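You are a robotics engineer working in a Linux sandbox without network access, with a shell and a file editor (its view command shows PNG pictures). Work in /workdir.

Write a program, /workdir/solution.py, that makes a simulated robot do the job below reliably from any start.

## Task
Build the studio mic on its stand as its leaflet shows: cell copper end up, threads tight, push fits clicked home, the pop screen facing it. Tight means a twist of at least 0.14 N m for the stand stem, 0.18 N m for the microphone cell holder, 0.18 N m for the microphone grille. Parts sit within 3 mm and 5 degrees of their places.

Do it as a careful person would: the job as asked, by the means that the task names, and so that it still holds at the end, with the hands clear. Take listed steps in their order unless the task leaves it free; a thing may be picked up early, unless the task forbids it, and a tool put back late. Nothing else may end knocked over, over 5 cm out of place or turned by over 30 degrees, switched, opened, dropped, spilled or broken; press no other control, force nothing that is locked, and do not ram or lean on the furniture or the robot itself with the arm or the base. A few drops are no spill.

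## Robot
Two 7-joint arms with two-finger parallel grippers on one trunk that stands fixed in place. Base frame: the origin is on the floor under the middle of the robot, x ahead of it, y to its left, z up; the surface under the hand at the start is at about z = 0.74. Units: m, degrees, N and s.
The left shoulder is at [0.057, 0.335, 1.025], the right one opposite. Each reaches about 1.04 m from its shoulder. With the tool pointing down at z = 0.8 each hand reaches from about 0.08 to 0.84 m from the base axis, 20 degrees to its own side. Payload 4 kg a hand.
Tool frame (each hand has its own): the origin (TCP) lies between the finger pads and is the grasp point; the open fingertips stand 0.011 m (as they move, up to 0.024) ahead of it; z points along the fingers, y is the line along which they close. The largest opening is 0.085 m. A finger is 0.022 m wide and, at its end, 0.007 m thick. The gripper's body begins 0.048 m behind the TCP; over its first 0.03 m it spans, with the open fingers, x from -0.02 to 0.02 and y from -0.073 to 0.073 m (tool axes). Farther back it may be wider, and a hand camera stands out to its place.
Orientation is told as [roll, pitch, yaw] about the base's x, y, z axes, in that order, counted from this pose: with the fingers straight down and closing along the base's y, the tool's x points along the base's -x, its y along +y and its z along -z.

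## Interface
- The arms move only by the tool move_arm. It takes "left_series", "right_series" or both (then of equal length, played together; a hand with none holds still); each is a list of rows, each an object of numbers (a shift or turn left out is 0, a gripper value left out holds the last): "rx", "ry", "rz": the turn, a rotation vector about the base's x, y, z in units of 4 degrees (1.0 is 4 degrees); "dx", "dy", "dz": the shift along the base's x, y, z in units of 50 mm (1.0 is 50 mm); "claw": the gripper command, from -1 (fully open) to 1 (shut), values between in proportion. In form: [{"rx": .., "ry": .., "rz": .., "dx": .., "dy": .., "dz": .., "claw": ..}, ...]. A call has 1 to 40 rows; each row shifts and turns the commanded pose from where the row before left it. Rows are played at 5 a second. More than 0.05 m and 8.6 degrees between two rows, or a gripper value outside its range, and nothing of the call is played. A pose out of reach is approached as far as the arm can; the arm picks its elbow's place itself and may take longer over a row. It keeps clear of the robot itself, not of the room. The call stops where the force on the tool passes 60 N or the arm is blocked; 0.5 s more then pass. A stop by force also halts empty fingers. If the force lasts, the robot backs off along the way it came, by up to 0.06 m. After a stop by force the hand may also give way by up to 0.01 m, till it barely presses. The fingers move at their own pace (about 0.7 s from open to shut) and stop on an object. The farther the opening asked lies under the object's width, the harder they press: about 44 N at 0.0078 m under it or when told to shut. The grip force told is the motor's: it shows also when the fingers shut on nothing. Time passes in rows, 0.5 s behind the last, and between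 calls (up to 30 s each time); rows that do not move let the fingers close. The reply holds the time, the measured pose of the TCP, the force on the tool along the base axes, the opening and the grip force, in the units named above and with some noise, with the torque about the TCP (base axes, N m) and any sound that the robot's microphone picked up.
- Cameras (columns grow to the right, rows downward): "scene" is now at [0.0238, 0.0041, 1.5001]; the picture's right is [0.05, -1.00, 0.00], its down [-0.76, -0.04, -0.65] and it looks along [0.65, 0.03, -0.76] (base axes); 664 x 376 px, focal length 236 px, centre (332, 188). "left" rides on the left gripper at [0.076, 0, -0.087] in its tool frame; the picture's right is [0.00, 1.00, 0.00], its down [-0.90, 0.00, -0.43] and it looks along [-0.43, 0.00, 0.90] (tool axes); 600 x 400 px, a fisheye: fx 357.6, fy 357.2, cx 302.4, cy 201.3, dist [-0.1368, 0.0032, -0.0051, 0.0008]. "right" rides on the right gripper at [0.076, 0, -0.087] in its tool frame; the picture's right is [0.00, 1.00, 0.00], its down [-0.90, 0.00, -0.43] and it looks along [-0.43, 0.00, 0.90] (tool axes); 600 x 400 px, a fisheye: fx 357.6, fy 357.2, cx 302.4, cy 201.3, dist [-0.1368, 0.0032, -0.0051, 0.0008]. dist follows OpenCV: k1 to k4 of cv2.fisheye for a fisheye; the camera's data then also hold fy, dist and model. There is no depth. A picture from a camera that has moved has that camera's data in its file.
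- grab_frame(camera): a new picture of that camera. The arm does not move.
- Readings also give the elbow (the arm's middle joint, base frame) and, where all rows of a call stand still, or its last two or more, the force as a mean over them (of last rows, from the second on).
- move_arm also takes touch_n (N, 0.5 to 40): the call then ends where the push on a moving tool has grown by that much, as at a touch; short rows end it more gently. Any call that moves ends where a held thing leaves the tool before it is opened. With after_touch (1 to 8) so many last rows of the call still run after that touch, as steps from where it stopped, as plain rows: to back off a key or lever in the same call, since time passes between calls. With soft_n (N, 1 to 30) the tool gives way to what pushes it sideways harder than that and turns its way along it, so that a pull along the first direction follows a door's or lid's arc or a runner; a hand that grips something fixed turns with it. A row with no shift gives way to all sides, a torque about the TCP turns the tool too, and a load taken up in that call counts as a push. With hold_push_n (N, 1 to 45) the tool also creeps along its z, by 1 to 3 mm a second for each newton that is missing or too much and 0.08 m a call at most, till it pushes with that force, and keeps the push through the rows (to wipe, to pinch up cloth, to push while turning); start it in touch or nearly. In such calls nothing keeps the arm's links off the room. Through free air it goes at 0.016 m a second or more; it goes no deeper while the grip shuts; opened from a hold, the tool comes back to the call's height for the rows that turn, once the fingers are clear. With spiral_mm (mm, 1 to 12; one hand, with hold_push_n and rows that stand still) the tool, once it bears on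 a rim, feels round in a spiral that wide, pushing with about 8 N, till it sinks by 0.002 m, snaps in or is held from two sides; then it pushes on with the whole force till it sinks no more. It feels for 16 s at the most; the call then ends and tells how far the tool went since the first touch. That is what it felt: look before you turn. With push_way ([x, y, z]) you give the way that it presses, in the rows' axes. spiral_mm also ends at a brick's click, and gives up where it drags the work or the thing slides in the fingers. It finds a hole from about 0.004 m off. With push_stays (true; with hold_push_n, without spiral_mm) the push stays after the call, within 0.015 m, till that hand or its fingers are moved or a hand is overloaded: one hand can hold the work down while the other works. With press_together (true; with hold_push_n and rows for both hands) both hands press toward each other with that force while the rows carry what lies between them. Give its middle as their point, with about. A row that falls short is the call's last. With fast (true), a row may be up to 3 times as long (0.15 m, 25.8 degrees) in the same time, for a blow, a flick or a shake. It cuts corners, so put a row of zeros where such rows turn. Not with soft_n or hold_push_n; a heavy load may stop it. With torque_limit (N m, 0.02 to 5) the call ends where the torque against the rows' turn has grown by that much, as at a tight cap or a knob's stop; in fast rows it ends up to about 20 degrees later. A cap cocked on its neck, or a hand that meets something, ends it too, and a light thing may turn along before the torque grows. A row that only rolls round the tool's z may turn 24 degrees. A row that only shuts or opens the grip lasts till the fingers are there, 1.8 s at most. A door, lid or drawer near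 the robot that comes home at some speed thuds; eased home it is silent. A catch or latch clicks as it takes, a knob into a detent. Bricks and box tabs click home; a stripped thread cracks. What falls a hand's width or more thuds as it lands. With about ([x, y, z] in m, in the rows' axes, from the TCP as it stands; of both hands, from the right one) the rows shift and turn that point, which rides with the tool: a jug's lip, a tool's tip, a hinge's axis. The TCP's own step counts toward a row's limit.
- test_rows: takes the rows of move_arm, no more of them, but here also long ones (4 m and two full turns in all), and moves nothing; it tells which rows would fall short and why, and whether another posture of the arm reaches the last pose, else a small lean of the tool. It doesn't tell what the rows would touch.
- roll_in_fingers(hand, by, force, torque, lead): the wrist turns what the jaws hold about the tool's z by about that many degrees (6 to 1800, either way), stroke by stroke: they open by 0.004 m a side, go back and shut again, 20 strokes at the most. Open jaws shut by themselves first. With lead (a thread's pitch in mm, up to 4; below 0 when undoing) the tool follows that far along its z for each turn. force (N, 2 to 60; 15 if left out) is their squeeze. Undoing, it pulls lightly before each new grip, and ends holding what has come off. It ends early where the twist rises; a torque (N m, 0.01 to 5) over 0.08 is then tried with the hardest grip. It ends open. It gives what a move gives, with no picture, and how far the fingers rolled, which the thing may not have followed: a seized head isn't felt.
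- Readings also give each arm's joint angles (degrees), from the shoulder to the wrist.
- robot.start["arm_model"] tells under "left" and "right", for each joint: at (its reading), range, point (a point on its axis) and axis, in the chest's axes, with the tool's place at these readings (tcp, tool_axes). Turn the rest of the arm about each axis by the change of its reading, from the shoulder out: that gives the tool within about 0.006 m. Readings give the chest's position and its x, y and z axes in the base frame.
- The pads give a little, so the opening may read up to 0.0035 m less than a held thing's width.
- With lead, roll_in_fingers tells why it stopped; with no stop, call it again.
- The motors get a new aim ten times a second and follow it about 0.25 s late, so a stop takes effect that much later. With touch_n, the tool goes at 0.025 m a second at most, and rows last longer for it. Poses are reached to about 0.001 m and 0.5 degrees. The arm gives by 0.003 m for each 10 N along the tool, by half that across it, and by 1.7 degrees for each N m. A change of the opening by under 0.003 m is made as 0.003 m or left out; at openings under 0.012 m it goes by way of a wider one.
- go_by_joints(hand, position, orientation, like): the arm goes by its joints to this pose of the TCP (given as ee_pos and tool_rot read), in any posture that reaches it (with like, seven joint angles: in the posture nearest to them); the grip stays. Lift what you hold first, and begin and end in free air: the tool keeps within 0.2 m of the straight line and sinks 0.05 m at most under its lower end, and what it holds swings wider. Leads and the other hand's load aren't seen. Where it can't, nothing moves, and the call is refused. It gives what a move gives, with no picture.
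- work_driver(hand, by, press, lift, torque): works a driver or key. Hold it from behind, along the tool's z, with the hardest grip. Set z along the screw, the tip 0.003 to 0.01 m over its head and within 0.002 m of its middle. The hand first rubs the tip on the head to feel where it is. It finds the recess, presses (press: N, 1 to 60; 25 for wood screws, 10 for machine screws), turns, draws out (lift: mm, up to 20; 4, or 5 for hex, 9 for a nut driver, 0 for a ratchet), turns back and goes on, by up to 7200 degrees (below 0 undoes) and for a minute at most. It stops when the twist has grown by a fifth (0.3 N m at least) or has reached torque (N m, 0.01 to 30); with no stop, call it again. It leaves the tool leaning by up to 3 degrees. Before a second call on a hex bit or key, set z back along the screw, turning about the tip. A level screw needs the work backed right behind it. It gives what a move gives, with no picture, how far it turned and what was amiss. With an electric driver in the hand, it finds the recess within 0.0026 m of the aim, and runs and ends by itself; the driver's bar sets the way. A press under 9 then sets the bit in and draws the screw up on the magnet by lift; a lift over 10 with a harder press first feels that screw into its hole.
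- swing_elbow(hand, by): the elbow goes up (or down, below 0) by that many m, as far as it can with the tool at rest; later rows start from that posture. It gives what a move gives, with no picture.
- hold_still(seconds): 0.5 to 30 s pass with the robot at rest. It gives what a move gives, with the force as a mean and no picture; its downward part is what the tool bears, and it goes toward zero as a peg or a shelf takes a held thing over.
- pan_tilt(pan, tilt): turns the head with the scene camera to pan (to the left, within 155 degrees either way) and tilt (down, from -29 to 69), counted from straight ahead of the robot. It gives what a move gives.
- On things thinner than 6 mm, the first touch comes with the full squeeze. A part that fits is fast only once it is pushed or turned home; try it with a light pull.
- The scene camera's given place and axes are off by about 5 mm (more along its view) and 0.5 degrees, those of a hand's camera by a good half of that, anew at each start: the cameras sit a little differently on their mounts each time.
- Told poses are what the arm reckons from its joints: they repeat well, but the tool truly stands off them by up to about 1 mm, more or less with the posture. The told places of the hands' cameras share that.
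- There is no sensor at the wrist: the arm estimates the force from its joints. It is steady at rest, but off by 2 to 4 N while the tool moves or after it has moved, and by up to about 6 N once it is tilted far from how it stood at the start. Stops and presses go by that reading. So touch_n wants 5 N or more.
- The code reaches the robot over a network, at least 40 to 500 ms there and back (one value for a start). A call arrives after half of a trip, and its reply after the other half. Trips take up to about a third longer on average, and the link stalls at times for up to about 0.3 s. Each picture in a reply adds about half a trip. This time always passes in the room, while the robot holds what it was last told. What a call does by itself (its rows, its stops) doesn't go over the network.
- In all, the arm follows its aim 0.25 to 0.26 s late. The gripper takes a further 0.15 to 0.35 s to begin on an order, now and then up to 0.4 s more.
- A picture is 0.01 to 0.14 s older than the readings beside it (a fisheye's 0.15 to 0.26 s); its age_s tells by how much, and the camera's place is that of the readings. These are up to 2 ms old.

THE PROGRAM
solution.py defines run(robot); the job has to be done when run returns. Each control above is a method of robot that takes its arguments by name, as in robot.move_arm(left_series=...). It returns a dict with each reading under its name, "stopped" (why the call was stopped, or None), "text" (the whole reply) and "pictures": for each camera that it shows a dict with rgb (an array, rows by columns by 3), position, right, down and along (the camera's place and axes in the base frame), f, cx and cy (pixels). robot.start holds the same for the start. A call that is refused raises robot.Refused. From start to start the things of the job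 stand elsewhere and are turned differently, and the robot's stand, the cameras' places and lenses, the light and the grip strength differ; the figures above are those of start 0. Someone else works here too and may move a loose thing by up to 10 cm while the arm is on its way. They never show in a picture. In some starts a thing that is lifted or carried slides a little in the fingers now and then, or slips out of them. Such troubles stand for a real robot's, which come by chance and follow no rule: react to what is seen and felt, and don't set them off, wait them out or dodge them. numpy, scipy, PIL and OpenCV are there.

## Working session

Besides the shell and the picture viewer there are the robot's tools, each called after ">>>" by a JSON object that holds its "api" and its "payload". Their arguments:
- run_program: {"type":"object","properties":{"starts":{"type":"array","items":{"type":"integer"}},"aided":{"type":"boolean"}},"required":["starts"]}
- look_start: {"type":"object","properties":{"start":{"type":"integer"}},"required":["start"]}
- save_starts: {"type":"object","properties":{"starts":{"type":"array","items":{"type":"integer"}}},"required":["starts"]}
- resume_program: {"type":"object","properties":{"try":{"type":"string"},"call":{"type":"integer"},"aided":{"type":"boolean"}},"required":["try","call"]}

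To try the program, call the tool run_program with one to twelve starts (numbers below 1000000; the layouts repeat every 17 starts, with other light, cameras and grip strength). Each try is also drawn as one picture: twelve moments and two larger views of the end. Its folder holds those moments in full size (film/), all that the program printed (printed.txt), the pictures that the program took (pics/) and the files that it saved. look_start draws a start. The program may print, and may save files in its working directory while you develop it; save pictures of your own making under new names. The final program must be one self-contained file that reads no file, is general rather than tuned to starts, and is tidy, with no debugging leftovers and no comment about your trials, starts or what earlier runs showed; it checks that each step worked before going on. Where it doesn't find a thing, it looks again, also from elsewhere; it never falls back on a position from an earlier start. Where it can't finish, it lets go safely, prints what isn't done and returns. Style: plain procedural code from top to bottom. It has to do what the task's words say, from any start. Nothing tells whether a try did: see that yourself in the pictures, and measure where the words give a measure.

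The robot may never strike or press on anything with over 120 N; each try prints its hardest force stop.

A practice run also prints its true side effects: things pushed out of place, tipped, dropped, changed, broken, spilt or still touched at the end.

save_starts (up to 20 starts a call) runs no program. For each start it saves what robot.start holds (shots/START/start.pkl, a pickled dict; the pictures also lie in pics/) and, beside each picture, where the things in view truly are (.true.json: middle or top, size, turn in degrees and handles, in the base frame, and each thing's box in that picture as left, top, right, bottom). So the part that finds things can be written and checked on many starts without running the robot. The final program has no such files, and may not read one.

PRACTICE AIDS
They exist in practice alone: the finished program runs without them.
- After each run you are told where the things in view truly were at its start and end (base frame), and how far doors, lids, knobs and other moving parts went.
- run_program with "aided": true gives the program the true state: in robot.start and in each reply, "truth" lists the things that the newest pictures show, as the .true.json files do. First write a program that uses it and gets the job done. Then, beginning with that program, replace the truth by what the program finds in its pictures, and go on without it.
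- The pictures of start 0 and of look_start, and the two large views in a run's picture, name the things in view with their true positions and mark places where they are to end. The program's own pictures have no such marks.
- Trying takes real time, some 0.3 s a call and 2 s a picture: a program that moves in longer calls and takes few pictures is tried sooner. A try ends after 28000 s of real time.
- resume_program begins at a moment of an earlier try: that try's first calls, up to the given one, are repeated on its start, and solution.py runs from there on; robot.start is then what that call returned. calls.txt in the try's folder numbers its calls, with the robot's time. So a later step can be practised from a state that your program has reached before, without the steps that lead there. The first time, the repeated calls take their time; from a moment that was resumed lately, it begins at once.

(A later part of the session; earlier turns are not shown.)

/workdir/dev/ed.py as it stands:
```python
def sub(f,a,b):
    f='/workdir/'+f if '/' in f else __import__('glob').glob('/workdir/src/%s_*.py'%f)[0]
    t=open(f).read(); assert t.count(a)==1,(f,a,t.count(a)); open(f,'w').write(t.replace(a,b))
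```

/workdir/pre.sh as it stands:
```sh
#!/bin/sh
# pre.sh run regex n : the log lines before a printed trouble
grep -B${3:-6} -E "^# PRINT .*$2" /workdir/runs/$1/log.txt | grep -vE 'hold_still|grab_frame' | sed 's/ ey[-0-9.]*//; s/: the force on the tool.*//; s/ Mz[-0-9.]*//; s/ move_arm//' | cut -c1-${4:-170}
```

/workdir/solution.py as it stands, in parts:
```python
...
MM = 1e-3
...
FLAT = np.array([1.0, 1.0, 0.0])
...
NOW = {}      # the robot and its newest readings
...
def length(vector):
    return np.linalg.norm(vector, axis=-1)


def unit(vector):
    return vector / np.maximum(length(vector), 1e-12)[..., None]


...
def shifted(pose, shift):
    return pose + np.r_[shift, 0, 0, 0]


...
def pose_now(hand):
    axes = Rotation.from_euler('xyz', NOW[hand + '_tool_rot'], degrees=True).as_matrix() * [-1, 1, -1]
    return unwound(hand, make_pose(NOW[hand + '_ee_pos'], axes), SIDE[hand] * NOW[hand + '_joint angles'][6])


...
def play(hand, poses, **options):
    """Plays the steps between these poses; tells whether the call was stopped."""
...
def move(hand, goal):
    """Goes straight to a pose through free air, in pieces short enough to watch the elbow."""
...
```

```bash
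cd /workdir && cat src/g_handle.py
```

```text
# ---------------------------------------------------------------- looking and feeling

def look(hand, held=None):
    call('hold_still', seconds=0.5)
    call('grab_frame', camera=hand)
    return make_view(hand, NOW['pictures'][hand], held)


def tour():
    """Views of the whole table, from other places each time."""
    views = []
    for hand, (x, y, lean, heading) in itertools.product(('right', 'left'), VIEWPOINTS):
        for inward in (0, 0.04, 0.08):
            pose = np.array([x - inward, (y - inward) * SIDE[hand], 1.03, 0, -lean, heading * SIDE[hand]])
            pose = shifted(pose, NOW['chance'].uniform(-0.03, 0, 3) * FLAT * min(NOW['whim'], 1))
            if is_clear(pose[None], hand_body(opening_now(hand), load_of(hand)), obstacles()[0]):
                travel(hand, pose)
                views.append(look(hand, load_of(hand)))
                break
    return views


def survey(views=()):
    """Finds the base and all loose parts. The first survey also maps the room and calibrates the cameras."""
    first, views = not THINGS, [*views, *tour()]
    away = {*BUILT, 'fallen disc', 'disc' if HELD.get('name') == 'screen' else HELD.get('name')}
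    lost = [name for name in LOOKS if name not in away and not (name in THINGS and confirm(name, views))]
    for name in set(lost) - {'base'}:
        THINGS.pop(name, None)
    for name in lost:
        if not find(name, views) and name == 'base':
            raise RuntimeError('the base is not to be seen')
        if first and name in ('base', 'liner', 'grille'):
            on_table = [THINGS[key] for key in THINGS if key != 'disc']
            fit(on_table, views, STANDING, (10, 6, 4, 3, 2, 1.5), calibrate=True)
        if first and name == 'base':
            map_room(views)
            unmap('base')
    NOW['pin'] = find_pin(views) or NOW['pin']
    if HELD.get('name') != 'screen':
        find_screen(views)
    for name in lost:
        if name in PARTS and (name in THINGS or find(name, views, thorough=True)) and name in ROOM['mapped']:
            unmap(name)


def confirm(name, views, others=()):
    """Tells whether a thing is still about where it was noted, and notes its place more closely."""
    views = best_views(views, middle(THINGS[name]), 5) or views
    thing = scan(THINGS[name], views, 7 * FLAT)
    fit([thing], views, STANDING, others=others)
    there = likeness(thing, views)[0] > (SURE if len(views) > 1 else 0.7 * SURE)
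    if there:
        THINGS[name] = thing
    return there


def check_table(view):
    """Makes sure that no thing has left bare table where it was noted."""
    for name in THINGS.keys() - {'screen'}:
        points, _, areas = skin(THINGS[name], view)
        if np.average(cue_share([view], points, 'table'), weights=areas) > 0.6 and not confirm(name, [view]):
            raise RuntimeError(f'the {name} is no longer where it was')


def nudge(hand, shift):
    """Shifts a hand; short sideways steps are asked for less, since the arm overdoes them."""
    sideways = shift * FLAT
    move(hand, shifted(pose_now(hand), shift - unit(sideways) * min(0.4 * length(sideways), 0.6 * MM)))


def steer(hand, goal):
    """Works a hand right onto a pose nearby."""
    move(hand, goal)
    for _ in range(4):
        miss = (goal - pose_now(hand))[:3]
        if length(miss[:2]) < 0.3 * MM:
            break
        nudge(hand, miss)


def creep(hand, goal, force=10, step=5 * MM):
    """Goes slowly toward a pose; tells whether the hand met something on the way."""
    start = pose_now(hand)
    rows = int(np.clip(np.ceil(length((goal - start)[:3]) / step), 1, 40))
    return play(hand, np.linspace(start, goal, rows + 1), touch_n=force)


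def touch(hand, depth, force=5):
    """Lowers a hand by that much at most; tells whether it came to bear on something."""
    return creep(hand, shifted(pose_now(hand), -UP * depth), force, 2 * MM if force == 5 else 1.25 * MM)


def ease_off(hand):
    """Takes the push off what a hand bears on."""
    rise(hand, NOW[hand + '_wrist_force'][2] * 0.3 * MM)


def rise(hand, height):
    play(hand, np.linspace(pose_now(hand), shifted(pose_now(hand), UP * height), 2 + int(abs(height) / 0.025)))


# ---------------------------------------------------------------- taking parts and putting them down

def held_now():
    return placed(HELD['thing'], pose_now(HELD['hand']))


def close_on(hand, name, width):
    set_opening(hand, width - 1.2 * MM if name == 'liner' else 0)
    if not -4.5 * MM < opening_now(hand) - width < 2.5 * MM:
        set_opening(hand, max(width, opening_now(hand)) + 10 * MM)
        raise RuntimeError(f'the fingers did not get hold of the {name}')


def let_go(spare=14 * MM):
    hand, width = HELD['hand'], HELD['width']
    HELD.clear()
    set_opening(hand, width + spare)


def take(name, grip, centre=False):
    """Checks a part's place from close by and grips it. A first grip at right angles centres it."""
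    hand, seen = grip['hand'], grip.get('by', name)
    set_opening(hand, grip['opening'])
    travel(hand, grip['above'])
    view, before = look(hand), THINGS[seen]
    if not confirm(seen, [view]):
        raise RuntimeError(f'the {name} is not where it was')
    check_table(view)
    after = THINGS[seen]
    turn = turned(np.degrees(np.cross(before['axis'], after['axis'])) * UP)
    position = after['foot'] + turn @ (grip['pose'][:3] - before['foot'])
    pose = unwound(hand, make_pose(position, turn @ tool_axes(grip['pose'])))
    pose[2] = grip['pose'][2]
    back, poses = grip['above'] - grip['pose'], [pose]
    if centre:
        body, room = hand_body(grip['opening']), obstacles([name])[1]
        sweeps = [along([pose + back, pose + back + quarter, pose + quarter, pose]) for quarter in QUARTER_TURNS]
        poses = [pose + quarter for quarter, sweep in zip(QUARTER_TURNS, sweeps)
                 if strain(hand, sweep).max() < 1 and is_clear(sweep, body, room)][:1] + poses
    move(hand, poses[0] + back)
    if creep(hand, shifted(poses[0], UP * MM)):
        raise RuntimeError(f'the hand met something on its way to the {name}')
    for pose in poses:
        if pose is not poses[0]:
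            set_opening(hand, grip['opening'])
        steer(hand, pose)
        close_on(hand, name, grip['width'])
    held = in_tool(THINGS.pop(name), pose_now(hand))
    if name == 'screen':
        del THINGS['disc']
    held['foot'] *= [len(poses) == 1, 0, 1]
    HELD.update(hand=hand, name=name, width=grip['width'], thing=held, back=back[:3])


def lift_out():
    move(HELD['hand'], shifted(pose_now(HELD['hand']), HELD['back']))


def check_hold(view):
    """Measures how the part sits in the fingers; tells whether that is still as it was gripped."""
    pose, before = pose_now(HELD['hand']), HELD['thing']
    axes = tool_axes(pose)
    views = [dict(view, position=(view['position'] - pose[:3]) @ axes, axes=axes.T @ view['axes'])]
    firm, slid = dict(before), scan(before, views, np.array([9, 0, 9]))
    fit([firm], views, (0.7, 0.4, 0.01, 0.02, 0.02, 0.02), (4, 3, 2))
    fit([slid], views, (2, 0.4, 2, 0.1, 4, 0.1), (6, 4, 3, 2))
    scores = [likeness(thing, views)[0] for thing in (firm, slid)]
    if max(scores) < 0.2:
        if NOW[HELD['hand'] + '_grip_force'] > 5 and opening_now(HELD['hand']) > 3 * MM:
            return False
        let_go()
        raise RuntimeError('the fingers are empty')
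    stayed = scores[0] > 0.75 * scores[1] and -3.2 * MM < (firm['foot'] - before['foot'])[0] < 2 * MM
    HELD['thing'] = firm if stayed else slid
    return stayed


def put_down(standing=True):
    """Sets the held part on a free spot; gives the height of its foot, as the hand reckons it."""
    hand, name, near = HELD['hand'], HELD['name'], middle(held_now())
    for _ in range(3):
        spot = free_spot(name, hand, HELD['thing'], HELD['width'], standing, near)
        if not spot:
            raise RuntimeError(f'there is no room to put the {name} down')
        travel(hand, spot['above'])
        view = look(hand)
        if check_hold(view):
            break
    check_table(view)
    if not creep(hand, spot['pose'] + (spot['above'] - spot['pose']) / 8):
        touch(hand, 16 * MM)
    thing = held_now()
    axis, height = (UP, 0) if standing else (unit(thing['axis'] * FLAT), max(ring[2] for ring in thing['rings']))
    THINGS[name] = dict(thing, foot=thing['foot'] * FLAT + UP * (TABLE + height * MM), axis=axis)
    if name == 'screen':
        THINGS['disc'] = disc_of(THINGS[name])
    let_go(spot['opening'] - HELD['width'])
    move(hand, spot['above'])
    return thing['foot'][2]


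def push_out(name):
    """Pushes a part that is hemmed in toward more room, with the shut fingertips."""
    points, heights, options = solid_points(THINGS[name], 4), obstacles([name])[-1]['heights'], []
    centre = points.mean(0)
    for angle in range(0, 360, 15):
        way = towards(angle)
        passing = points + way * np.arange(8, 48, 8)[:, None, None] * MM
        blocked = np.mean(passing[..., 2] + 2 * MM < heights[map_index(passing)])
        behind = centre - way * (((centre - points) @ way).max() + 11 * MM) + UP * fingertip(0)
        options += [dict(hand=hand, pose=np.r_[behind, 0, 0, angle + turn], push=way * 28 * MM, opening=0,
                         cost=50 * blocked) for hand in SIDE for turn in (90, -90)]
    best = easiest(options, [name], suits=lambda option: ends_clear(option, option['push'], name))
    if best:
        hand = best['hand']
        set_opening(hand, 0)
        travel(hand, best['above'])
        if not creep(hand, best['pose']):
            creep(hand, shifted(best['pose'], best['push']), step=2 * MM)
        rise(hand, 0.08)


def shift_part(name):
    """Moves a part to a free spot: onto its foot if a hand can do that, or else so that one can next time."""
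    thing = THINGS[name]
    upright = {slant: abs(slant) / 30 for slant in (0, 15, -15, 30, -30, 42, -42, 55, -55)}
    lying = {slant: abs(abs(slant) - 90) / 30 for slant in (90, -90, 70, -70, 110, -110, 55, -55, 125, -125)}
    raising = {55: 0, 45: 1, 35: 2, -55: 2, -45: 2}
    for standing, slants in ((True, upright if thing['axis'][2] > 0.9 else raising), (False, lying)):
        def has_spot(grip):
            return free_spot(name, grip['hand'], in_tool(thing, grip['pose']), grip['width'], standing, middle(thing))

        grip = easiest(grips(name, thing, slants), [name], suits=has_spot)
        if grip:
            take(name, grip)
            lift_out()
            put_down(standing)
            return
    if NOW['whim'] and name != 'screen':
        push_out(name)
    raise RuntimeError(f'no hand gets round the {name}')


def grip_from_above(name):
    """Stands a part where a hand gets at it from straight above, and gives that grip."""
    for _ in range(4):
        thing = THINGS[name]
        on_stand = length((thing['foot'] - THINGS['base']['foot'])[:2]) < 5 * MM
        without = [name, 'base'] if on_stand else [name]
        grip = thing['axis'][2] > 0.99 and easiest(grips(name, dict(thing, axis=UP), {0: 0}), without)
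        if grip:
            return grip
        shift_part(name)
    raise RuntimeError(f'the {name} could not be stood up')


def fetch(name):
    take(name, grip_from_above(name), centre=True)
    lift_out()
```

```bash
cd /workdir && PYTHONPATH=dev python3 - <<'EOF'
from ed import sub
sub('g', '''    sideways = shift * FLAT
    move(hand, shifted(pose_now(hand), shift - unit(sideways) * min(0.4 * length(sideways), 0.6 * MM)))
''', '''    pose, sideways = pose_now(hand), shift * FLAT
    if play(hand, np.array([pose, shifted(pose, shift - unit(sideways) * min(0.4 * length(sideways), 0.6 * MM))])):
        raise RuntimeError(f'the {hand} arm was stopped: {NOW["stopped"]}')
''')
sub('h', 'elif 5.35 <= depth < 7:', 'elif 5.35 <= depth < 8.5:')
EOF
grep -n "nudge(" src/*.py; cat src/*.py > solution.py; python3 -m pyflakes solution.py 2>&1 | head; python3 -c "import solution"; ./pre.sh 059 "7.9 mm" 14 170 2>&1 | head -40; ls; ls runs 2>/dev/null | tail
```

```text
src/g_handle.py:68:def nudge(hand, shift):
src/g_handle.py:82:        nudge(hand, miss)
src/h_job.py:48:        nudge(hand, top + UP * gap - held_now()['foot'])
src/h_job.py:51:            nudge(hand, top + place + UP * gap - held_now()['foot'])
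python3.13: No module named pyflakes
grep: /workdir/runs/059/log.txt: No such file or directory
dev
ex.sh
lg.sh
mk.sh
nt.sh
pics
pre.sh
rs.sh
runs
shots
solution.py
src
start0
tile.py
tr.py
v
055_start99
056_start99
057_start87
058_start87
059_start102
059_start104
059_start105
059_start107
059_start110
059_start113
```

>>> {"api": "run_program", "payload": {"starts": [120,123,125,126,128,129], "aided": false}}

```text
start 120: the program ran to its end; ended at 2665 s after 1656 calls; force stops 0; side effects: none; picture: runs/060_start120/film.png
truly, at the start (base frame, m): microphone stand base middle [0.696, 0.018, 0.755], turned -175.0 degrees; brass spacer middle [0.508, 0.121, 0.744], turned 94.0 degrees; orange rubber damper middle [0.499, -0.036, 0.744], turned 42.0 degrees; copper-topped cell middle [0.445, 0.071, 0.765], turned 93.0 degrees; red trim ring middle [0.575, 0.335, 0.744], turned -94.0 degrees; yellow foam liner middle [0.473, 0.203, 0.754], turned -74.0 degrees; stand stem middle [0.71, -0.096, 0.753], turned 138.0 degrees; microphone cell holder middle [0.699, -0.175, 0.761], turned -176.0 degrees; blue microphone sleeve middle [0.44, -0.144, 0.761], turned 70.0 degrees; microphone preamplifier middle [0.674, 0.251, 0.759], turned 159.0 degrees; microphone capsule middle [0.584, 0.012, 0.751], turned 110.0 degrees; microphone grille middle [0.38, 0.013, 0.763], turned -143.0 degrees; pop screen middle [0.594, 0.215, 0.855], turned -86.0 degrees; brass thumb nut middle [0.595, -0.463, 0.895], turned -90.0 degrees
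truly, at the end (base frame, m): microphone stand base middle [0.612, 0.019, 0.755], turned -166.0 degrees; orange rubber damper middle [0.613, 0.019, 0.792], turned 45.0 degrees; red trim ring middle [0.436, -0.006, 0.756], turned -130.0 degrees; stand stem middle [0.612, 0.019, 0.782], turned -57.0 degrees; microphone cell holder middle [0.612, 0.019, 0.826], turned 23.0 degrees; blue microphone sleeve middle [0.612, 0.019, 0.847], turned -57.0 degrees; microphone preamplifier middle [0.436, -0.006, 0.759], turned 100.0 degrees; microphone grille middle [0.436, -0.006, 0.786], turned -156.0 degrees; pop screen middle [0.594, 0.215, 0.855], turned -86.0 degrees; brass thumb nut middle [0.595, -0.463, 0.895], turned -90.0 degrees; valve guard middle [0.595, -0.56, 0.881], turned -90.0 degrees; valve middle [0.595, -0.51, 0.828], turned -90.0 degrees; valve middle [0.595, -0.56, 0.828], turned -90.0 degrees; brass thumb nut middle [0.595, -0.657, 0.895], turned -90.0 degrees; valve middle [0.595, -0.61, 0.828], turned -90.0 degrees; valve amplifier volume knob middle [0.55, -0.648, 0.767], turned to 0.0 degrees (shut -135.0, open 135.0)
truly, parts that move: valve amplifier volume knob turns from -135 (shut) to 135 (open) degrees: 0 at the start, 0 to 0 on the way, 0 at the end
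the preamp sinks 4.5 mm into the sleeve
preamp: it slipped out of the fingers
preamp: the fingers did not get hold of the preamp
preamp: the preamp is not where it was
grille: the grille does not go on
grille: the fingers did not get hold of the grille
grille: the fingers did not get hold of the grille
grille: the fingers did not get hold of the grille
grille: the fingers did not get hold of the grille
grille: the fingers did not get hold of the grille
grille: the fingers did not get hold of the grille
grille: the fingers did not get hold of the grille
grille: the fingers did not get hold of the grille
grille: the fingers did not get hold of the grille
not fitted: grille, screen

start 123: the program ran to its end; ended at 1840 s after 875 calls; force stops 0; side effects: none; picture: runs/060_start123/film.png
truly, at the start (base frame, m): microphone stand base middle [0.637, 0.02, 0.755], turned -90.0 degrees; brass spacer middle [0.508, 0.235, 0.744], turned -144.0 degrees; orange rubber damper middle [0.537, -0.155, 0.744], turned -88.0 degrees; copper-topped cell middle [0.442, -0.011, 0.765], turned -128.0 degrees; red trim ring middle [0.679, 0.294, 0.744], turned -179.0 degrees; yellow foam liner middle [0.366, -0.115, 0.754], turned -102.0 degrees; stand stem middle [0.726, -0.088, 0.753], turned -154.0 degrees; microphone cell holder middle [0.409, 0.075, 0.761], turned -103.0 degrees; blue microphone sleeve middle [0.495, 0.13, 0.761], turned -28.0 degrees; microphone preamplifier middle [0.499, 0.028, 0.759], turned 126.0 degrees; microphone capsule middle [0.489, -0.089, 0.751], turned 103.0 degrees; microphone grille middle [0.617, -0.119, 0.763], turned 21.0 degrees; pop screen middle [0.649, 0.203, 0.855], turned -98.0 degrees; brass thumb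 nut middle [0.595, -0.463, 0.895], turned -90.0 degrees; peg board middle [0.646, 0.178, 0.754], turned -98.0 degrees
truly, at the end (base frame, m): microphone stand base middle [0.606, 0.014, 0.755], turned -89.0 degrees; red trim ring middle [0.606, 0.013, 0.89], turned -20.0 degrees; stand stem middle [0.606, 0.014, 0.782], turned 131.0 degrees; microphone cell holder middle [0.606, 0.014, 0.826], turned 39.0 degrees; blue microphone sleeve middle [0.606, 0.014, 0.847], turned -144.0 degrees; microphone preamplifier middle [0.607, 0.013, 0.893], turned -16.0 degrees; microphone grille middle [0.607, 0.013, 0.918], turned -115.0 degrees; pop screen middle [0.56, 0.012, 0.861], turned -89.0 degrees; brass thumb nut middle [0.595, -0.463, 0.895], turned -90.0 degrees; valve guard middle [0.595, -0.56, 0.881], turned -90.0 degrees; valve middle [0.595, -0.51, 0.828], turned -90.0 degrees; valve middle [0.595, -0.56, 0.828], turned -90.0 degrees; brass thumb nut middle [0.595, -0.657, 0.895], turned -90.0 degrees; valve middle [0.595, -0.61, 0.828], turned -90.0 degrees; valve amplifier volume knob middle [0.55, -0.648, 0.767], turned to 0.0 degrees (shut -135.0, open 135.0); valve amplifier middle [0.627, -0.56, 0.82], turned -90.0 degrees
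truly, parts that move: valve amplifier volume knob turns from -135 (shut) to 135 (open) degrees: 0 at the start, 0 to 0 on the way, 0 at the end
the preamp sinks 4.5 mm into the sleeve
preamp: the preamp does not go on
the microphone is built

start 125: the program ran to its end; ended at 1847 s after 920 calls; force stops 0; side effects: none; picture: runs/060_start125/film.png
truly, at the start (base frame, m): microphone stand base middle [0.651, 0.081, 0.755], turned -88.0 degrees; brass spacer middle [0.578, -0.049, 0.744], turned 173.0 degrees; orange rubber damper middle [0.437, -0.028, 0.744], turned 148.0 degrees; copper-topped cell middle [0.599, 0.355, 0.765], turned 125.0 degrees; red trim ring middle [0.688, 0.385, 0.744], turned -141.0 degrees; yellow foam liner middle [0.699, -0.05, 0.754], turned -35.0 degrees; stand stem middle [0.706, -0.134, 0.753], turned 128.0 degrees; microphone cell holder middle [0.613, 0.232, 0.761], turned -87.0 degrees; blue microphone sleeve middle [0.538, 0.153, 0.761], turned -16.0 degrees; microphone preamplifier middle [0.538, 0.329, 0.759], turned 10.0 degrees; microphone capsule middle [0.434, -0.148, 0.751], turned 122.0 degrees; microphone grille middle [0.594, -0.201, 0.763], turned -6.0 degrees; pop screen middle [0.703, 0.251, 0.855], turned -84.0 degrees; peg board middle [0.706, 0.226, 0.754], turned -84.0 degrees
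truly, at the end (base frame, m): microphone stand base middle [0.587, 0.051, 0.755], turned -93.0 degrees; red trim ring middle [0.587, 0.051, 0.89], turned 103.0 degrees; stand stem middle [0.587, 0.051, 0.782], turned 113.0 degrees; microphone cell holder middle [0.587, 0.051, 0.826], turned 63.0 degrees; blue microphone sleeve middle [0.587, 0.051, 0.847], turned -122.0 degrees; microphone preamplifier middle [0.587, 0.051, 0.894], turned -108.0 degrees; microphone grille middle [0.587, 0.051, 0.918], turned 9.0 degrees; pop screen middle [0.541, 0.053, 0.861], turned -93.0 degrees; brass thumb nut middle [0.595, -0.413, 0.895], turned -90.0 degrees; valve guard middle [0.595, -0.51, 0.881], turned -90.0 degrees; brass thumb nut middle [0.595, -0.607, 0.895], turned -90.0 degrees; valve middle [0.595, -0.46, 0.828], turned -90.0 degrees; valve middle [0.595, -0.51, 0.828], turned -90.0 degrees; valve middle [0.595, -0.56, 0.828], turned -90.0 degrees; valve amplifier volume knob middle [0.55, -0.598, 0.767], turned to 0.0 degrees (shut -135.0, open 135.0); valve amplifier middle [0.627, -0.51, 0.82], turned -90.0 degrees
truly, parts that move: valve amplifier volume knob turns from -135 (shut) to 135 (open) degrees: 0 at the start, 0 to 0 on the way, 0 at the end
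the preamp sinks 6.0 mm into the sleeve
the preamp sinks 4.7 mm into the sleeve
the microphone is built

start 126: the program ran to its end; ended at 1681 s after 796 calls; force stops 0; side effects: none; picture: runs/060_start126/film.png
truly, at the start (base frame, m): microphone stand base middle [0.665, 0.074, 0.755], turned -102.0 degrees; brass spacer middle [0.572, 0.381, 0.744], turned -59.0 degrees; orange rubber damper middle [0.532, 0.09, 0.744], turned -12.0 degrees; copper-topped cell middle [0.447, 0.107, 0.765], turned 83.0 degrees; red trim ring middle [0.625, 0.215, 0.744], turned 26.0 degrees; yellow foam liner middle [0.439, 0.175, 0.754], turned 10.0 degrees; stand stem middle [0.683, -0.096, 0.753], turned 29.0 degrees; microphone cell holder middle [0.58, 0.293, 0.761], turned 22.0 degrees; blue microphone sleeve middle [0.529, 0.184, 0.761], turned -57.0 degrees; microphone preamplifier middle [0.457, -0.017, 0.759], turned -136.0 degrees; microphone capsule middle [0.393, -0.025, 0.751], turned -143.0 degrees; microphone grille middle [0.614, -0.194, 0.763], turned 42.0 degrees; pop screen middle [0.701, 0.259, 0.855], turned -91.0 degrees; brass thumb nut middle [0.595, -0.413, 0.895], turned -90.0 degrees; valve middle [0.595, -0.46, 0.828], turned -90.0 degrees; valve guard middle [0.595, -0.51, 0.881], turned -90.0 degrees
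truly, at the end (base frame, m): microphone stand base middle [0.61, 0.011, 0.755], turned -97.0 degrees; red trim ring middle [0.61, 0.011, 0.89], turned 89.0 degrees; stand stem middle [0.61, 0.011, 0.782], turned 98.0 degrees; microphone cell holder middle [0.61, 0.011, 0.826], turned 176.0 degrees; blue microphone sleeve middle [0.61, 0.011, 0.847], turned 17.0 degrees; microphone preamplifier middle [0.61, 0.011, 0.893], turned 177.0 degrees; microphone grille middle [0.61, 0.011, 0.918], turned 53.0 degrees; pop screen middle [0.564, 0.016, 0.861], turned -98.0 degrees; brass thumb nut middle [0.595, -0.413, 0.895], turned -90.0 degrees; valve guard middle [0.595, -0.51, 0.881], turned -90.0 degrees; brass thumb nut middle [0.595, -0.607, 0.895], turned -90.0 degrees; valve middle [0.595, -0.46, 0.828], turned -90.0 degrees; valve middle [0.595, -0.51, 0.828], turned -90.0 degrees; valve middle [0.595, -0.56, 0.828], turned -90.0 degrees; valve amplifier volume knob middle [0.55, -0.598, 0.767], turned to 0.0 degrees (shut -135.0, open 135.0); valve amplifier middle [0.627, -0.51, 0.82], turned -90.0 degrees
truly, parts that move: valve amplifier volume knob turns from -135 (shut) to 135 (open) degrees: 0 at the start, 0 to 0 on the way, 0 at the end
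sleeve: it slipped out of the fingers
the preamp sinks 4.5 mm into the sleeve
the microphone is built

start 128: the program ran to its end; ended at 1720 s after 784 calls; force stops 0; side effects: none; picture: runs/060_start128/film.png
truly, at the start (base frame, m): microphone stand base middle [0.633, -0.026, 0.755], turned -1.0 degrees; brass spacer middle [0.46, 0.22, 0.744], turned 22.0 degrees; orange rubber damper middle [0.498, -0.276, 0.744], turned -159.0 degrees; copper-topped cell middle [0.491, 0.274, 0.765], turned 49.0 degrees; red trim ring middle [0.399, 0.209, 0.744], turned 169.0 degrees; yellow foam liner middle [0.46, -0.105, 0.754], turned -75.0 degrees; stand stem middle [0.487, 0.151, 0.753], turned 92.0 degrees; microphone cell holder middle [0.513, 0.028, 0.761], turned 121.0 degrees; blue microphone sleeve middle [0.411, 0.003, 0.761], turned -97.0 degrees; microphone preamplifier middle [0.592, 0.193, 0.759], turned -7.0 degrees; microphone capsule middle [0.661, -0.262, 0.751], turned -111.0 degrees; microphone grille middle [0.681, -0.132, 0.763], turned -80.0 degrees; pop screen middle [0.707, 0.227, 0.855], turned -94.0 degrees; brass thumb nut middle [0.595, -0.463, 0.895], turned -90.0 degrees
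truly, at the end (base frame, m): microphone stand base middle [0.6, 0.013, 0.755], turned -2.0 degrees; red trim ring middle [0.6, 0.013, 0.89], turned 134.0 degrees; stand stem middle [0.6, 0.013, 0.782], turned -147.0 degrees; microphone cell holder middle [0.6, 0.013, 0.826], turned -5.0 degrees; blue microphone sleeve middle [0.6, 0.013, 0.847], turned -73.0 degrees; microphone preamplifier middle [0.6, 0.013, 0.893], turned -53.0 degrees; microphone grille middle [0.6, 0.013, 0.918], turned -101.0 degrees; pop screen middle [0.599, -0.033, 0.861], turned -3.0 degrees; brass thumb nut middle [0.595, -0.463, 0.895], turned -90.0 degrees; valve guard middle [0.595, -0.56, 0.881], turned -90.0 degrees; valve middle [0.595, -0.51, 0.828], turned -90.0 degrees; valve middle [0.595, -0.56, 0.828], turned -90.0 degrees; brass thumb nut middle [0.595, -0.657, 0.895], turned -90.0 degrees; valve middle [0.595, -0.61, 0.828], turned -90.0 degrees; valve amplifier volume knob middle [0.55, -0.648, 0.767], turned to 0.0 degrees (shut -135.0, open 135.0); valve amplifier middle [0.627, -0.56, 0.82], turned -90.0 degrees
truly, parts that move: valve amplifier volume knob turns from -135 (shut) to 135 (open) degrees: 0 at the start, 0 to 0 on the way, 0 at the end
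damper: the fingers did not get hold of the damper
the preamp sinks 4.8 mm into the sleeve
the microphone is built

start 129: the program ran to its end; ended at 2180 s after 971 calls; force stops 0; side effects: none; picture: runs/060_start129/film.png
truly, at the start (base frame, m): microphone stand base middle [0.608, 0.027, 0.755], turned -95.0 degrees; brass spacer middle [0.461, 0.144, 0.744], turned -68.0 degrees; orange rubber damper middle [0.666, -0.121, 0.744], turned -103.0 degrees; copper-topped cell middle [0.534, 0.257, 0.765], turned 159.0 degrees; red trim ring middle [0.453, 0.316, 0.744], turned 145.0 degrees; yellow foam liner middle [0.642, -0.209, 0.754], turned -72.0 degrees; stand stem middle [0.49, -0.28, 0.753], turned -93.0 degrees; microphone cell holder middle [0.42, -0.069, 0.761], turned -163.0 degrees; blue microphone sleeve middle [0.769, -0.246, 0.761], turned -147.0 degrees; microphone preamplifier middle [0.618, 0.166, 0.759], turned -42.0 degrees; microphone capsule middle [0.533, -0.086, 0.751], turned 149.0 degrees; microphone grille middle [0.464, -0.161, 0.763], turned -56.0 degrees; pop screen middle [0.73, 0.156, 0.855], turned -95.0 degrees; brass thumb nut middle [0.595, -0.463, 0.895], turned -90.0 degrees
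truly, at the end (base frame, m): microphone stand base middle [0.608, 0.027, 0.755], turned -97.0 degrees; red trim ring middle [0.608, 0.027, 0.89], turned 38.0 degrees; microphone cell holder middle [0.608, 0.027, 0.826], turned 21.0 degrees; blue microphone sleeve middle [0.608, 0.027, 0.847], turned -131.0 degrees; microphone preamplifier middle [0.608, 0.027, 0.893], turned -87.0 degrees; microphone grille middle [0.608, 0.027, 0.918], turned -96.0 degrees; pop screen middle [0.562, 0.032, 0.861], turned 83.0 degrees; brass thumb nut middle [0.595, -0.463, 0.895], turned -90.0 degrees; valve guard middle [0.595, -0.56, 0.881], turned -90.0 degrees; valve middle [0.595, -0.51, 0.828], turned -90.0 degrees; valve middle [0.595, -0.56, 0.828], turned -90.0 degrees; brass thumb nut middle [0.595, -0.657, 0.895], turned -90.0 degrees; valve middle [0.595, -0.61, 0.828], turned -90.0 degrees; valve amplifier volume knob middle [0.55, -0.648, 0.767], turned to 0.0 degrees (shut -135.0, open 135.0); valve amplifier middle [0.627, -0.56, 0.82], turned -90.0 degrees
truly, parts that move: valve amplifier volume knob turns from -135 (shut) to 135 (open) degrees: 0 at the start, 0 to 0 on the way, 0 at the end
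holder: it slipped out of the fingers
the preamp sinks 6.2 mm into the sleeve
the preamp sinks 4.6 mm into the sleeve
the microphone is built
```

```bash
cd /workdir; ls runs/060_start120 runs/060_start120/film; wc -l runs/060_start120/calls.txt; sed -n 1,5p runs/060_start120/calls.txt | cut -c1-200; cat mk.sh; cat dev/hooks.py | head -60; cat dev/log.py | head -60
```

```text
runs/060_start120:
calls.txt
film
film.png
pics
printed.txt
solution.py

runs/060_start120/film:
00_0s.png
01_49s.png
02_111s.png
03_180s.png
04_381s.png
05_638s.png
06_920s.png
07_1259s.png
08_1548s.png
09_1902s.png
10_2221s.png
11_2665s.png
1656 runs/060_start120/calls.txt
1 2.2 s go_by_joints
2 4.0 s move_arm
3 5.7 s move_arm
4 7.5 s move_arm
5 8.8 s go_by_joints
#!/bin/sh
cd /workdir; cat src/*.py dev/hooks.py $1 dev/log.py > solution.py; python3 -m pyflakes solution.py 2>/dev/null; python3 -c "import solution"

# ---- dev hooks
import pickle as _pk, traceback as _tb
_T={}
def _note(*a):
    line='# '+' '.join(str(x) for x in a); r=NOW['robot']; r._f.write(line+'\n'); r._f.flush()
    with open('notes.txt','a') as f: f.write('%d %.0f %s\n'%(r._n,NOW['time_s'],line[2:]))
def _mm(v): return str(np.round(np.asarray(v)*1e3,1).tolist()).replace(', ',',')
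def _truth():
    for x in NOW.get('truth') or []:
        n=x['name'].split()[-1]; _T['preamp' if n=='preamplifier' else n]=x
def _err(n,thing):
    _truth()
    if n not in _T: return '?'
    t=_T[n]; c=np.array(t['centre'])
    if n in('base','screen'): return _mm(thing['foot']-np.r_[c[:2],t['foot_top_z'][0]])+' tilt%.1f yaw%.0f'%(t['tilt'],t['yaw'])
    return _mm(middle(thing)-c)+' tilt%.1f'%t['tilt']
def _hook(name,after=None,before=None):
    f=globals()[name]
    def g(*a,**k):
        if before: before(*a,**k)
        r=f(*a,**k)
        if after: after(r,*a,**k)
        return r
    globals()[name]=g
def _save(tag):
    _pk.dump((THINGS,MOUNT,ROOM,HELD,BUILT,{k:v for k,v in NOW.items() if k not in('robot','pictures')}),open('state_%s_%d.pkl'%(tag,NOW['robot']._n),'wb'))
_print=print
def print(*a): _note('PRINT',*a); _print(*a); (_note(_tb.format_exc()) if 'has not been found' in str(a) else 0); _save('print')
_hook('persist',before=lambda n:(_note('STEP',n),_save(n)))
_hook('survey',lambda r,*a:_note('survey missing',[n for n in LOOKS if n not in THINGS and n not in BUILT]))
_hook('confirm',lambda r,n,v,*a:len(v)==1 and _note(' confirm',n,bool(r),'%.2f'%likeness(THINGS[n],v)[0],_err(n,THINGS[n])))
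_hook('check_hold',lambda r,v:_note(' hold',HELD['name'],bool(r),'%.2f'%likeness(held_now(),[v])[0],_mm(HELD['thing']['foot']),_err(HELD['name'],held_now())))
_hook('take',before=lambda n,g,**k:_note('take',n,g['hand'],np.round(g['pose'][3:]).tolist(),'c%.1f'%g['cost']))
_hook('put_down',lambda r,*a,**k:_note('put',a,'%.4f'%r))
_hook('line_up',lambda r,n,t:(_truth(),n in _T and t in _T and _note('lineup',n,'relerr',_mm((r-held_now()['foot'])[:2]-(np.array(_T[t]['centre'])-_T[n]['centre'])[:2]),'crown-whole',_mm((r-THINGS[t]['foot'])[:2]))))
_hook('feel_in',lambda r,top,*a:_note('in',HELD['name'],_mm(held_now()['foot']-top*FLAT-UP*TABLE)))
_hook('feel_top',lambda r,n:_note('top',n,'%.1f'%(r[1]*1e3),'LOOSE' if NOW['loose'] else ''))
TRIES=6

class Logged:
    def __init__(s,r):
        s._r=r; s.start=r.start; s.Refused=r.Refused; s._f=open('log.txt','w'); s._n=0; s._all=[]
    def __getattr__(s,name):
        def f(**kw):
            try: r=getattr(s._r,name)(**kw)
            except s._r.Refused as e:
                s._f.write('REFUSED %s %s\n'%(name,e)); s._f.flush(); raise
            s._n+=1
            hs=[h for h in('left','right') if h+'_series' in kw or kw.get('hand')==h]
            std=('time_s','left_','right_','chest','head','left joints','right joints')
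            extra=' / '.join(l.split('; the commanded')[0] for l in r['text'].splitlines() if not l.startswith(std))
            o='%d %s %s %s'%(s._n,r.get('time_s',''),name,' '.join('%s=%s'%(k,len(v) if k.endswith('series') else np.round(v,3).tolist() if not isinstance(v,(str,bool)) else v) for k,v in kw.items()))
            for h in hs:
                if h+'_ee_pos' in r: o+=' p%s r%s q%s ey%.2f F%s Mz%s w%s'%(r[h+'_ee_pos'],r[h+'_tool_rot'],np.round(r[h+'_joint angles']).astype(int).tolist(),r[h+'_elbow'][1],r[h+'_wrist_force'],r[h+'_moment'][2],r[h+'_gripper_width'])
            s._f.write(o.replace(', ',',').replace('_series','')+(' | '+extra if name!='grab_frame' else '')+'\n'); s._f.flush()
            import pickle
            with open('all.pkl','ab') as g: pickle.dump((s._n,name,kw,{k:v for k,v in r.items() if k!='pictures'},{c:{k:v for k,v in p.items() if k!='rgb'} for c,p in r['pictures'].items()}),g)
            for c,p in r['pictures'].items(): cv2.imwrite('c%04d.png'%s._n,p['rgb'][:,:,::-1],[cv2.IMWRITE_PNG_COMPRESSION,1])
            return r
        return f
_run=run
def run(robot): _run(Logged(robot))
```

View /workdir/runs/060_start120/film.png

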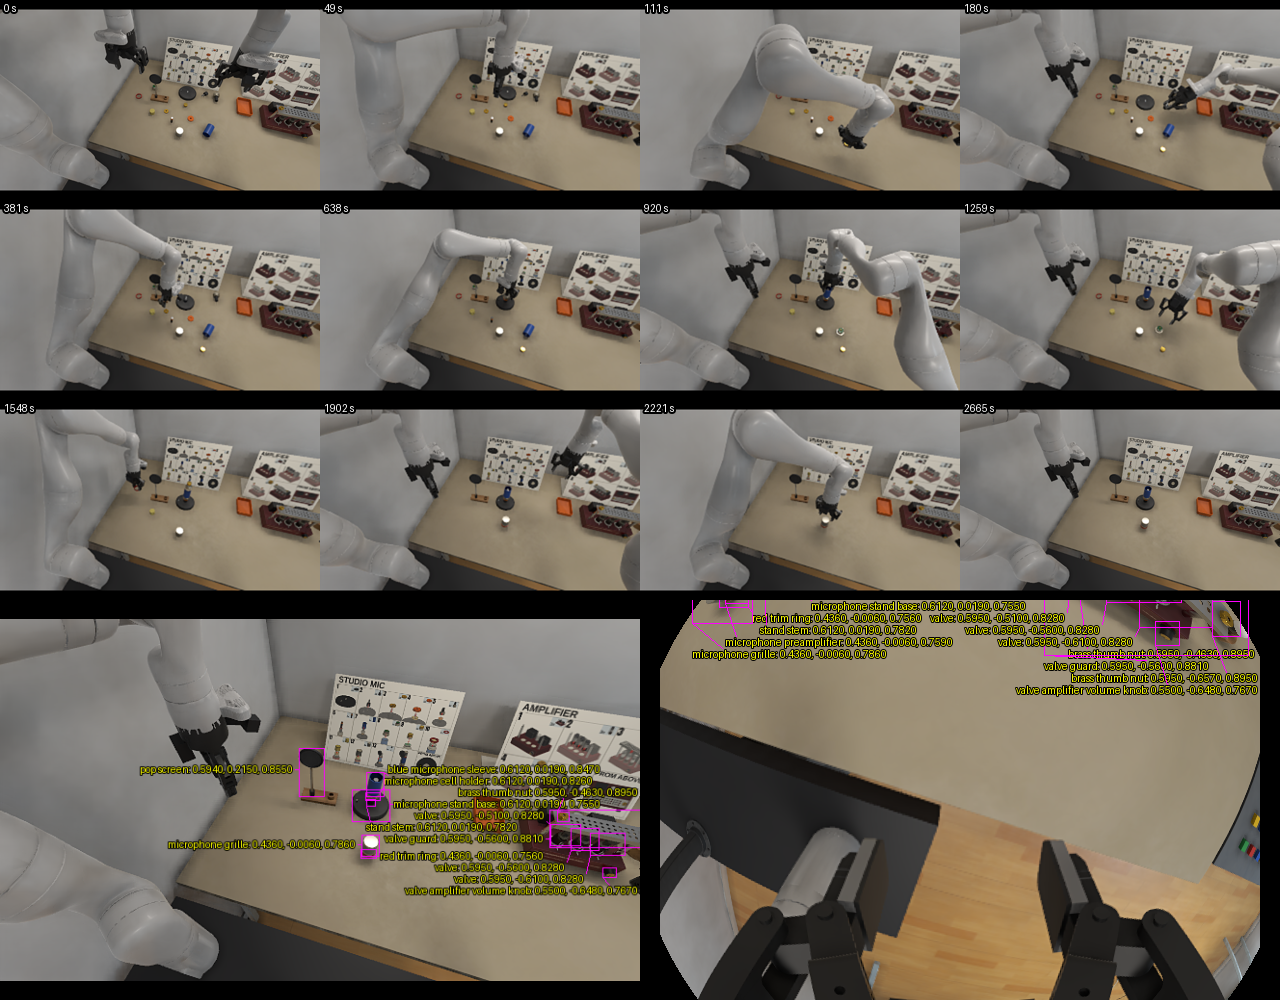

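```bash
cd /workdir && awk '$2>1640 && $2<1900' runs/060_start120/calls.txt | awk '{printf "%s:%s:%s ", $1,$2,substr($4,1,4); for(i=5;i<=NF;i++) printf "%s ", $i}' | cut -c1-3500; ./mk.sh
```

```text
914:1642.3:move 915:1645.3:move 916:1646.3:hold 917:1646.4:grab 918:1648.4:move 919:1651.0:move 920:1652.2:swin 921:1655.9:move 922:1656.7:move 923:1657.5:move 924:1658.2:move 925:1659.0:move 926:1659.8:move 927:1661.2:move 928:1662.5:move 929:1664.3:move 930:1666.1:move 931:1666.8:move 932:1667.6:move 933:1668.4:move 934:1669.3:move 935:1671.1:move 936:1672.3:move 937:1673.7:move 938:1676.4:move 939:1677.5:hold 940:1677.5:grab 941:1678.5:move 942:1680.0:move 943:1680.8:move 944:1681.5:move 945:1685.8:move 946:1687.7:move 947:1689.2:move 948:1690.7:move 949:1691.5:move 950:1692.8:move 951:1695.1:move 952:1695.9:move 953:1696.7:move 954:1697.4:move 955:1699.1:move 956:1701.0:move 957:1701.7:move 958:1702.5:move 959:1703.3:move 960:1704.5:move 961:1706.3:move 962:1707.1:move 963:1707.9:move 964:1708.8:move 965:1710.3:move 966:1712.1:move 967:1713.0:move 968:1713.8:move 969:1714.5:move 970:1715.9:move 971:1718.1:move 972:1718.9:move 973:1719.6:move 974:1721.2:move 975:1722.5:move 976:1724.2:move 977:1725.7:move 978:1726.5:move 979:1727.3:move 980:1728.5:move 981:1730.2:move 982:1731.0:move 983:1731.8:move 984:1732.7:move 985:1734.0:move 986:1735.9:move 987:1736.7:move 988:1737.5:move 989:1738.3:move 990:1739.6:move 991:1741.5:move 992:1742.3:move 993:1743.1:move 994:1744.0:move 995:1745.8:move 996:1747.7:move 997:1749.2:move 998:1750.1:move 999:1751.6:move 1000:1752.8:move 1001:1754.6:move 1002:1755.6:move 1003:1756.5:move 1004:1757.2:move 1005:1758.9:move 1006:1760.8:move 1007:1761.6:move 1008:1762.3:move 1009:1763.9:move 1010:1765.3:move 1011:1767.3:move 1012:1768.0:move 1013:1769.0:move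 1014:1769.7:move 1015:1771.0:move 1016:1772.8:move 1017:1773.8:move 1018:1774.7:move 1019:1775.5:move 1020:1776.7:move 1021:1778.5:move 1022:1779.3:move 1023:1780.4:move 1024:1781.2:move 1025:1782.0:move 1026:1782.8:move 1027:1783.7:move 1028:1785.0:move 1029:1787.0:move 1030:1788.0:hold 1031:1788.1:grab 1032:1789.2:move 1033:1790.3:hold 1034:1790.3:grab 1035:1794.0:move 1036:1795.3:move 1037:1796.3:move 1038:1797.8:move 1039:1799.2:move 1040:1800.2:hold 1041:1800.3:grab 1042:1803.0:move 1043:1804.1:hold 1044:1804.2:grab 1045:1807.1:move 1046:1809.1:move 1047:1810.1:hold 1048:1810.2:grab 1049:1812.2:move 1050:1814.0:move 1051:1815.1:swin 1052:1816.2:hold 1053:1816.2:grab 1054:1818.3:move 1055:1819.4:hold 1056:1819.5:grab 1057:1821.4:move 1058:1823.2:move 1059:1825.0:move 1060:1827.4:move 1061:1829.1:move 1062:1830.2:hold 1063:1830.2:grab 1064:1833.0:move 1065:1834.0:hold 1066:1834.1:grab 1067:1837.1:move 1068:1839.0:move 1069:1840.1:hold 1070:1840.2:grab 1071:1842.4:move 1072:1844.2:move 1073:1845.3:hold 1074:1845.3:grab 1075:1848.1:move 1076:1849.2:hold 1077:1849.2:grab 1078:1852.8:move 1079:1854.8:move 1080:1856.8:move 1081:1858.5:move 1082:1859.6:hold 1083:1859.6:grab 1084:1861.5:move 1085:1863.3:move 1086:1867.1:move 1087:1867.8:move 1088:1868.6:move 1089:1869.4:move 1090:1870.1:move 1091:1870.9:move 1092:1872.8:move 1093:1874.0:move 1094:1874.7:move 1095:1876.5:move 1096:1878.3:move 1097:1879.0:move 1098:1879.8:move 1099:1883.1:move 1100:1885.8:move 1101:1887.6:move 1102:1888.7:hold 1103:1888.7:grab 1104:1891.5:move 1105:1892.5:hold 1106:1892.6:grab 1107:1894.8:move 1108:1896.8:move 1109:1898.0:swin 1110:1899.0:hold 1111:1899.1:grab 
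```

>>> {"api": "run_program", "payload": {"starts": [120,123], "aided": true}}

```text
start 120: the program ran to its end; ended at 1607 s after 814 calls; force stops 0; side effects: none; picture: runs/061_start120/film.png
truly, at the start (base frame, m): microphone stand base middle [0.696, 0.018, 0.755], turned -175.0 degrees; brass spacer middle [0.508, 0.121, 0.744], turned 94.0 degrees; orange rubber damper middle [0.499, -0.036, 0.744], turned 42.0 degrees; copper-topped cell middle [0.445, 0.071, 0.765], turned 93.0 degrees; red trim ring middle [0.575, 0.335, 0.744], turned -94.0 degrees; yellow foam liner middle [0.473, 0.203, 0.754], turned -74.0 degrees; stand stem middle [0.71, -0.096, 0.753], turned 138.0 degrees; microphone cell holder middle [0.699, -0.175, 0.761], turned -176.0 degrees; blue microphone sleeve middle [0.44, -0.144, 0.761], turned 70.0 degrees; microphone preamplifier middle [0.674, 0.251, 0.759], turned 159.0 degrees; microphone capsule middle [0.584, 0.012, 0.751], turned 110.0 degrees; microphone grille middle [0.38, 0.013, 0.763], turned -143.0 degrees; pop screen middle [0.594, 0.215, 0.855], turned -86.0 degrees; brass thumb nut middle [0.595, -0.463, 0.895], turned -90.0 degrees
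truly, at the end (base frame, m): microphone stand base middle [0.612, 0.019, 0.755], turned -166.0 degrees; red trim ring middle [0.612, 0.019, 0.89], turned 61.0 degrees; stand stem middle [0.612, 0.019, 0.782], turned -54.0 degrees; microphone cell holder middle [0.612, 0.019, 0.826], turned -62.0 degrees; blue microphone sleeve middle [0.612, 0.019, 0.847], turned -70.0 degrees; microphone preamplifier middle [0.613, 0.019, 0.893], turned -58.0 degrees; microphone grille middle [0.613, 0.019, 0.918], turned 23.0 degrees; pop screen middle [0.601, 0.064, 0.861], turned 14.0 degrees; brass thumb nut middle [0.595, -0.463, 0.895], turned -90.0 degrees; valve guard middle [0.595, -0.56, 0.881], turned -90.0 degrees; valve middle [0.595, -0.51, 0.828], turned -90.0 degrees; valve middle [0.595, -0.56, 0.828], turned -90.0 degrees; brass thumb nut middle [0.595, -0.657, 0.895], turned -90.0 degrees; valve middle [0.595, -0.61, 0.828], turned -90.0 degrees; valve amplifier volume knob middle [0.55, -0.648, 0.767], turned to 0.0 degrees (shut -135.0, open 135.0); peg board middle [0.593, 0.191, 0.754], turned -84.0 degrees
truly, parts that move: valve amplifier volume knob turns from -135 (shut) to 135 (open) degrees: 0 at the start, 0 to 0 on the way, 0 at the end
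holder: the holder is not where it was
the preamp sinks 4.6 mm into the sleeve
the microphone is built

start 123: the program ran to its end; ended at 2450 s after 1288 calls; force stops 0; side effects: none; picture: runs/061_start123/film.png
truly, at the start (base frame, m): microphone stand base middle [0.637, 0.02, 0.755], turned -90.0 degrees; brass spacer middle [0.508, 0.235, 0.744], turned -144.0 degrees; orange rubber damper middle [0.537, -0.155, 0.744], turned -88.0 degrees; copper-topped cell middle [0.442, -0.011, 0.765], turned -128.0 degrees; red trim ring middle [0.679, 0.294, 0.744], turned -179.0 degrees; yellow foam liner middle [0.366, -0.115, 0.754], turned -102.0 degrees; stand stem middle [0.726, -0.088, 0.753], turned -154.0 degrees; microphone cell holder middle [0.409, 0.075, 0.761], turned -103.0 degrees; blue microphone sleeve middle [0.495, 0.13, 0.761], turned -28.0 degrees; microphone preamplifier middle [0.499, 0.028, 0.759], turned 126.0 degrees; microphone capsule middle [0.489, -0.089, 0.751], turned 103.0 degrees; microphone grille middle [0.617, -0.119, 0.763], turned 21.0 degrees; pop screen middle [0.649, 0.203, 0.855], turned -98.0 degrees; brass thumb nut middle [0.595, -0.463, 0.895], turned -90.0 degrees; peg board middle [0.646, 0.178, 0.754], turned -98.0 degrees
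truly, at the end (base frame, m): microphone stand base middle [0.605, 0.018, 0.755], turned -90.0 degrees; red trim ring middle [0.604, 0.018, 0.89], turned 22.0 degrees; stand stem middle [0.605, 0.018, 0.782], turned 23.0 degrees; microphone cell holder middle [0.605, 0.018, 0.826], turned 28.0 degrees; blue microphone sleeve middle [0.605, 0.018, 0.847], turned -112.0 degrees; microphone preamplifier middle [0.604, 0.018, 0.893], turned 145.0 degrees; microphone grille middle [0.604, 0.018, 0.918], turned -69.0 degrees; pop screen middle [0.559, 0.018, 0.861], turned -91.0 degrees; brass thumb nut middle [0.595, -0.463, 0.895], turned -90.0 degrees; valve guard middle [0.595, -0.56, 0.881], turned -90.0 degrees; valve middle [0.595, -0.51, 0.828], turned -90.0 degrees; valve middle [0.595, -0.56, 0.828], turned -90.0 degrees; brass thumb nut middle [0.595, -0.657, 0.895], turned -90.0 degrees; valve middle [0.595, -0.61, 0.828], turned -90.0 degrees; valve amplifier volume knob middle [0.55, -0.648, 0.767], turned to 0.0 degrees (shut -135.0, open 135.0); valve amplifier middle [0.627, -0.56, 0.82], turned -90.0 degrees
truly, parts that move: valve amplifier volume knob turns from -135 (shut) to 135 (open) degrees: 0 at the start, 0 to 0 on the way, 0 at the end
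stem: it slipped out of the fingers
holder: it slipped out of the fingers
sleeve: it slipped out of the fingers
the preamp sinks 4.6 mm into the sleeve
sleeve: the sleeve does not go on
preamp: the preamp does not go on
the microphone is built
```

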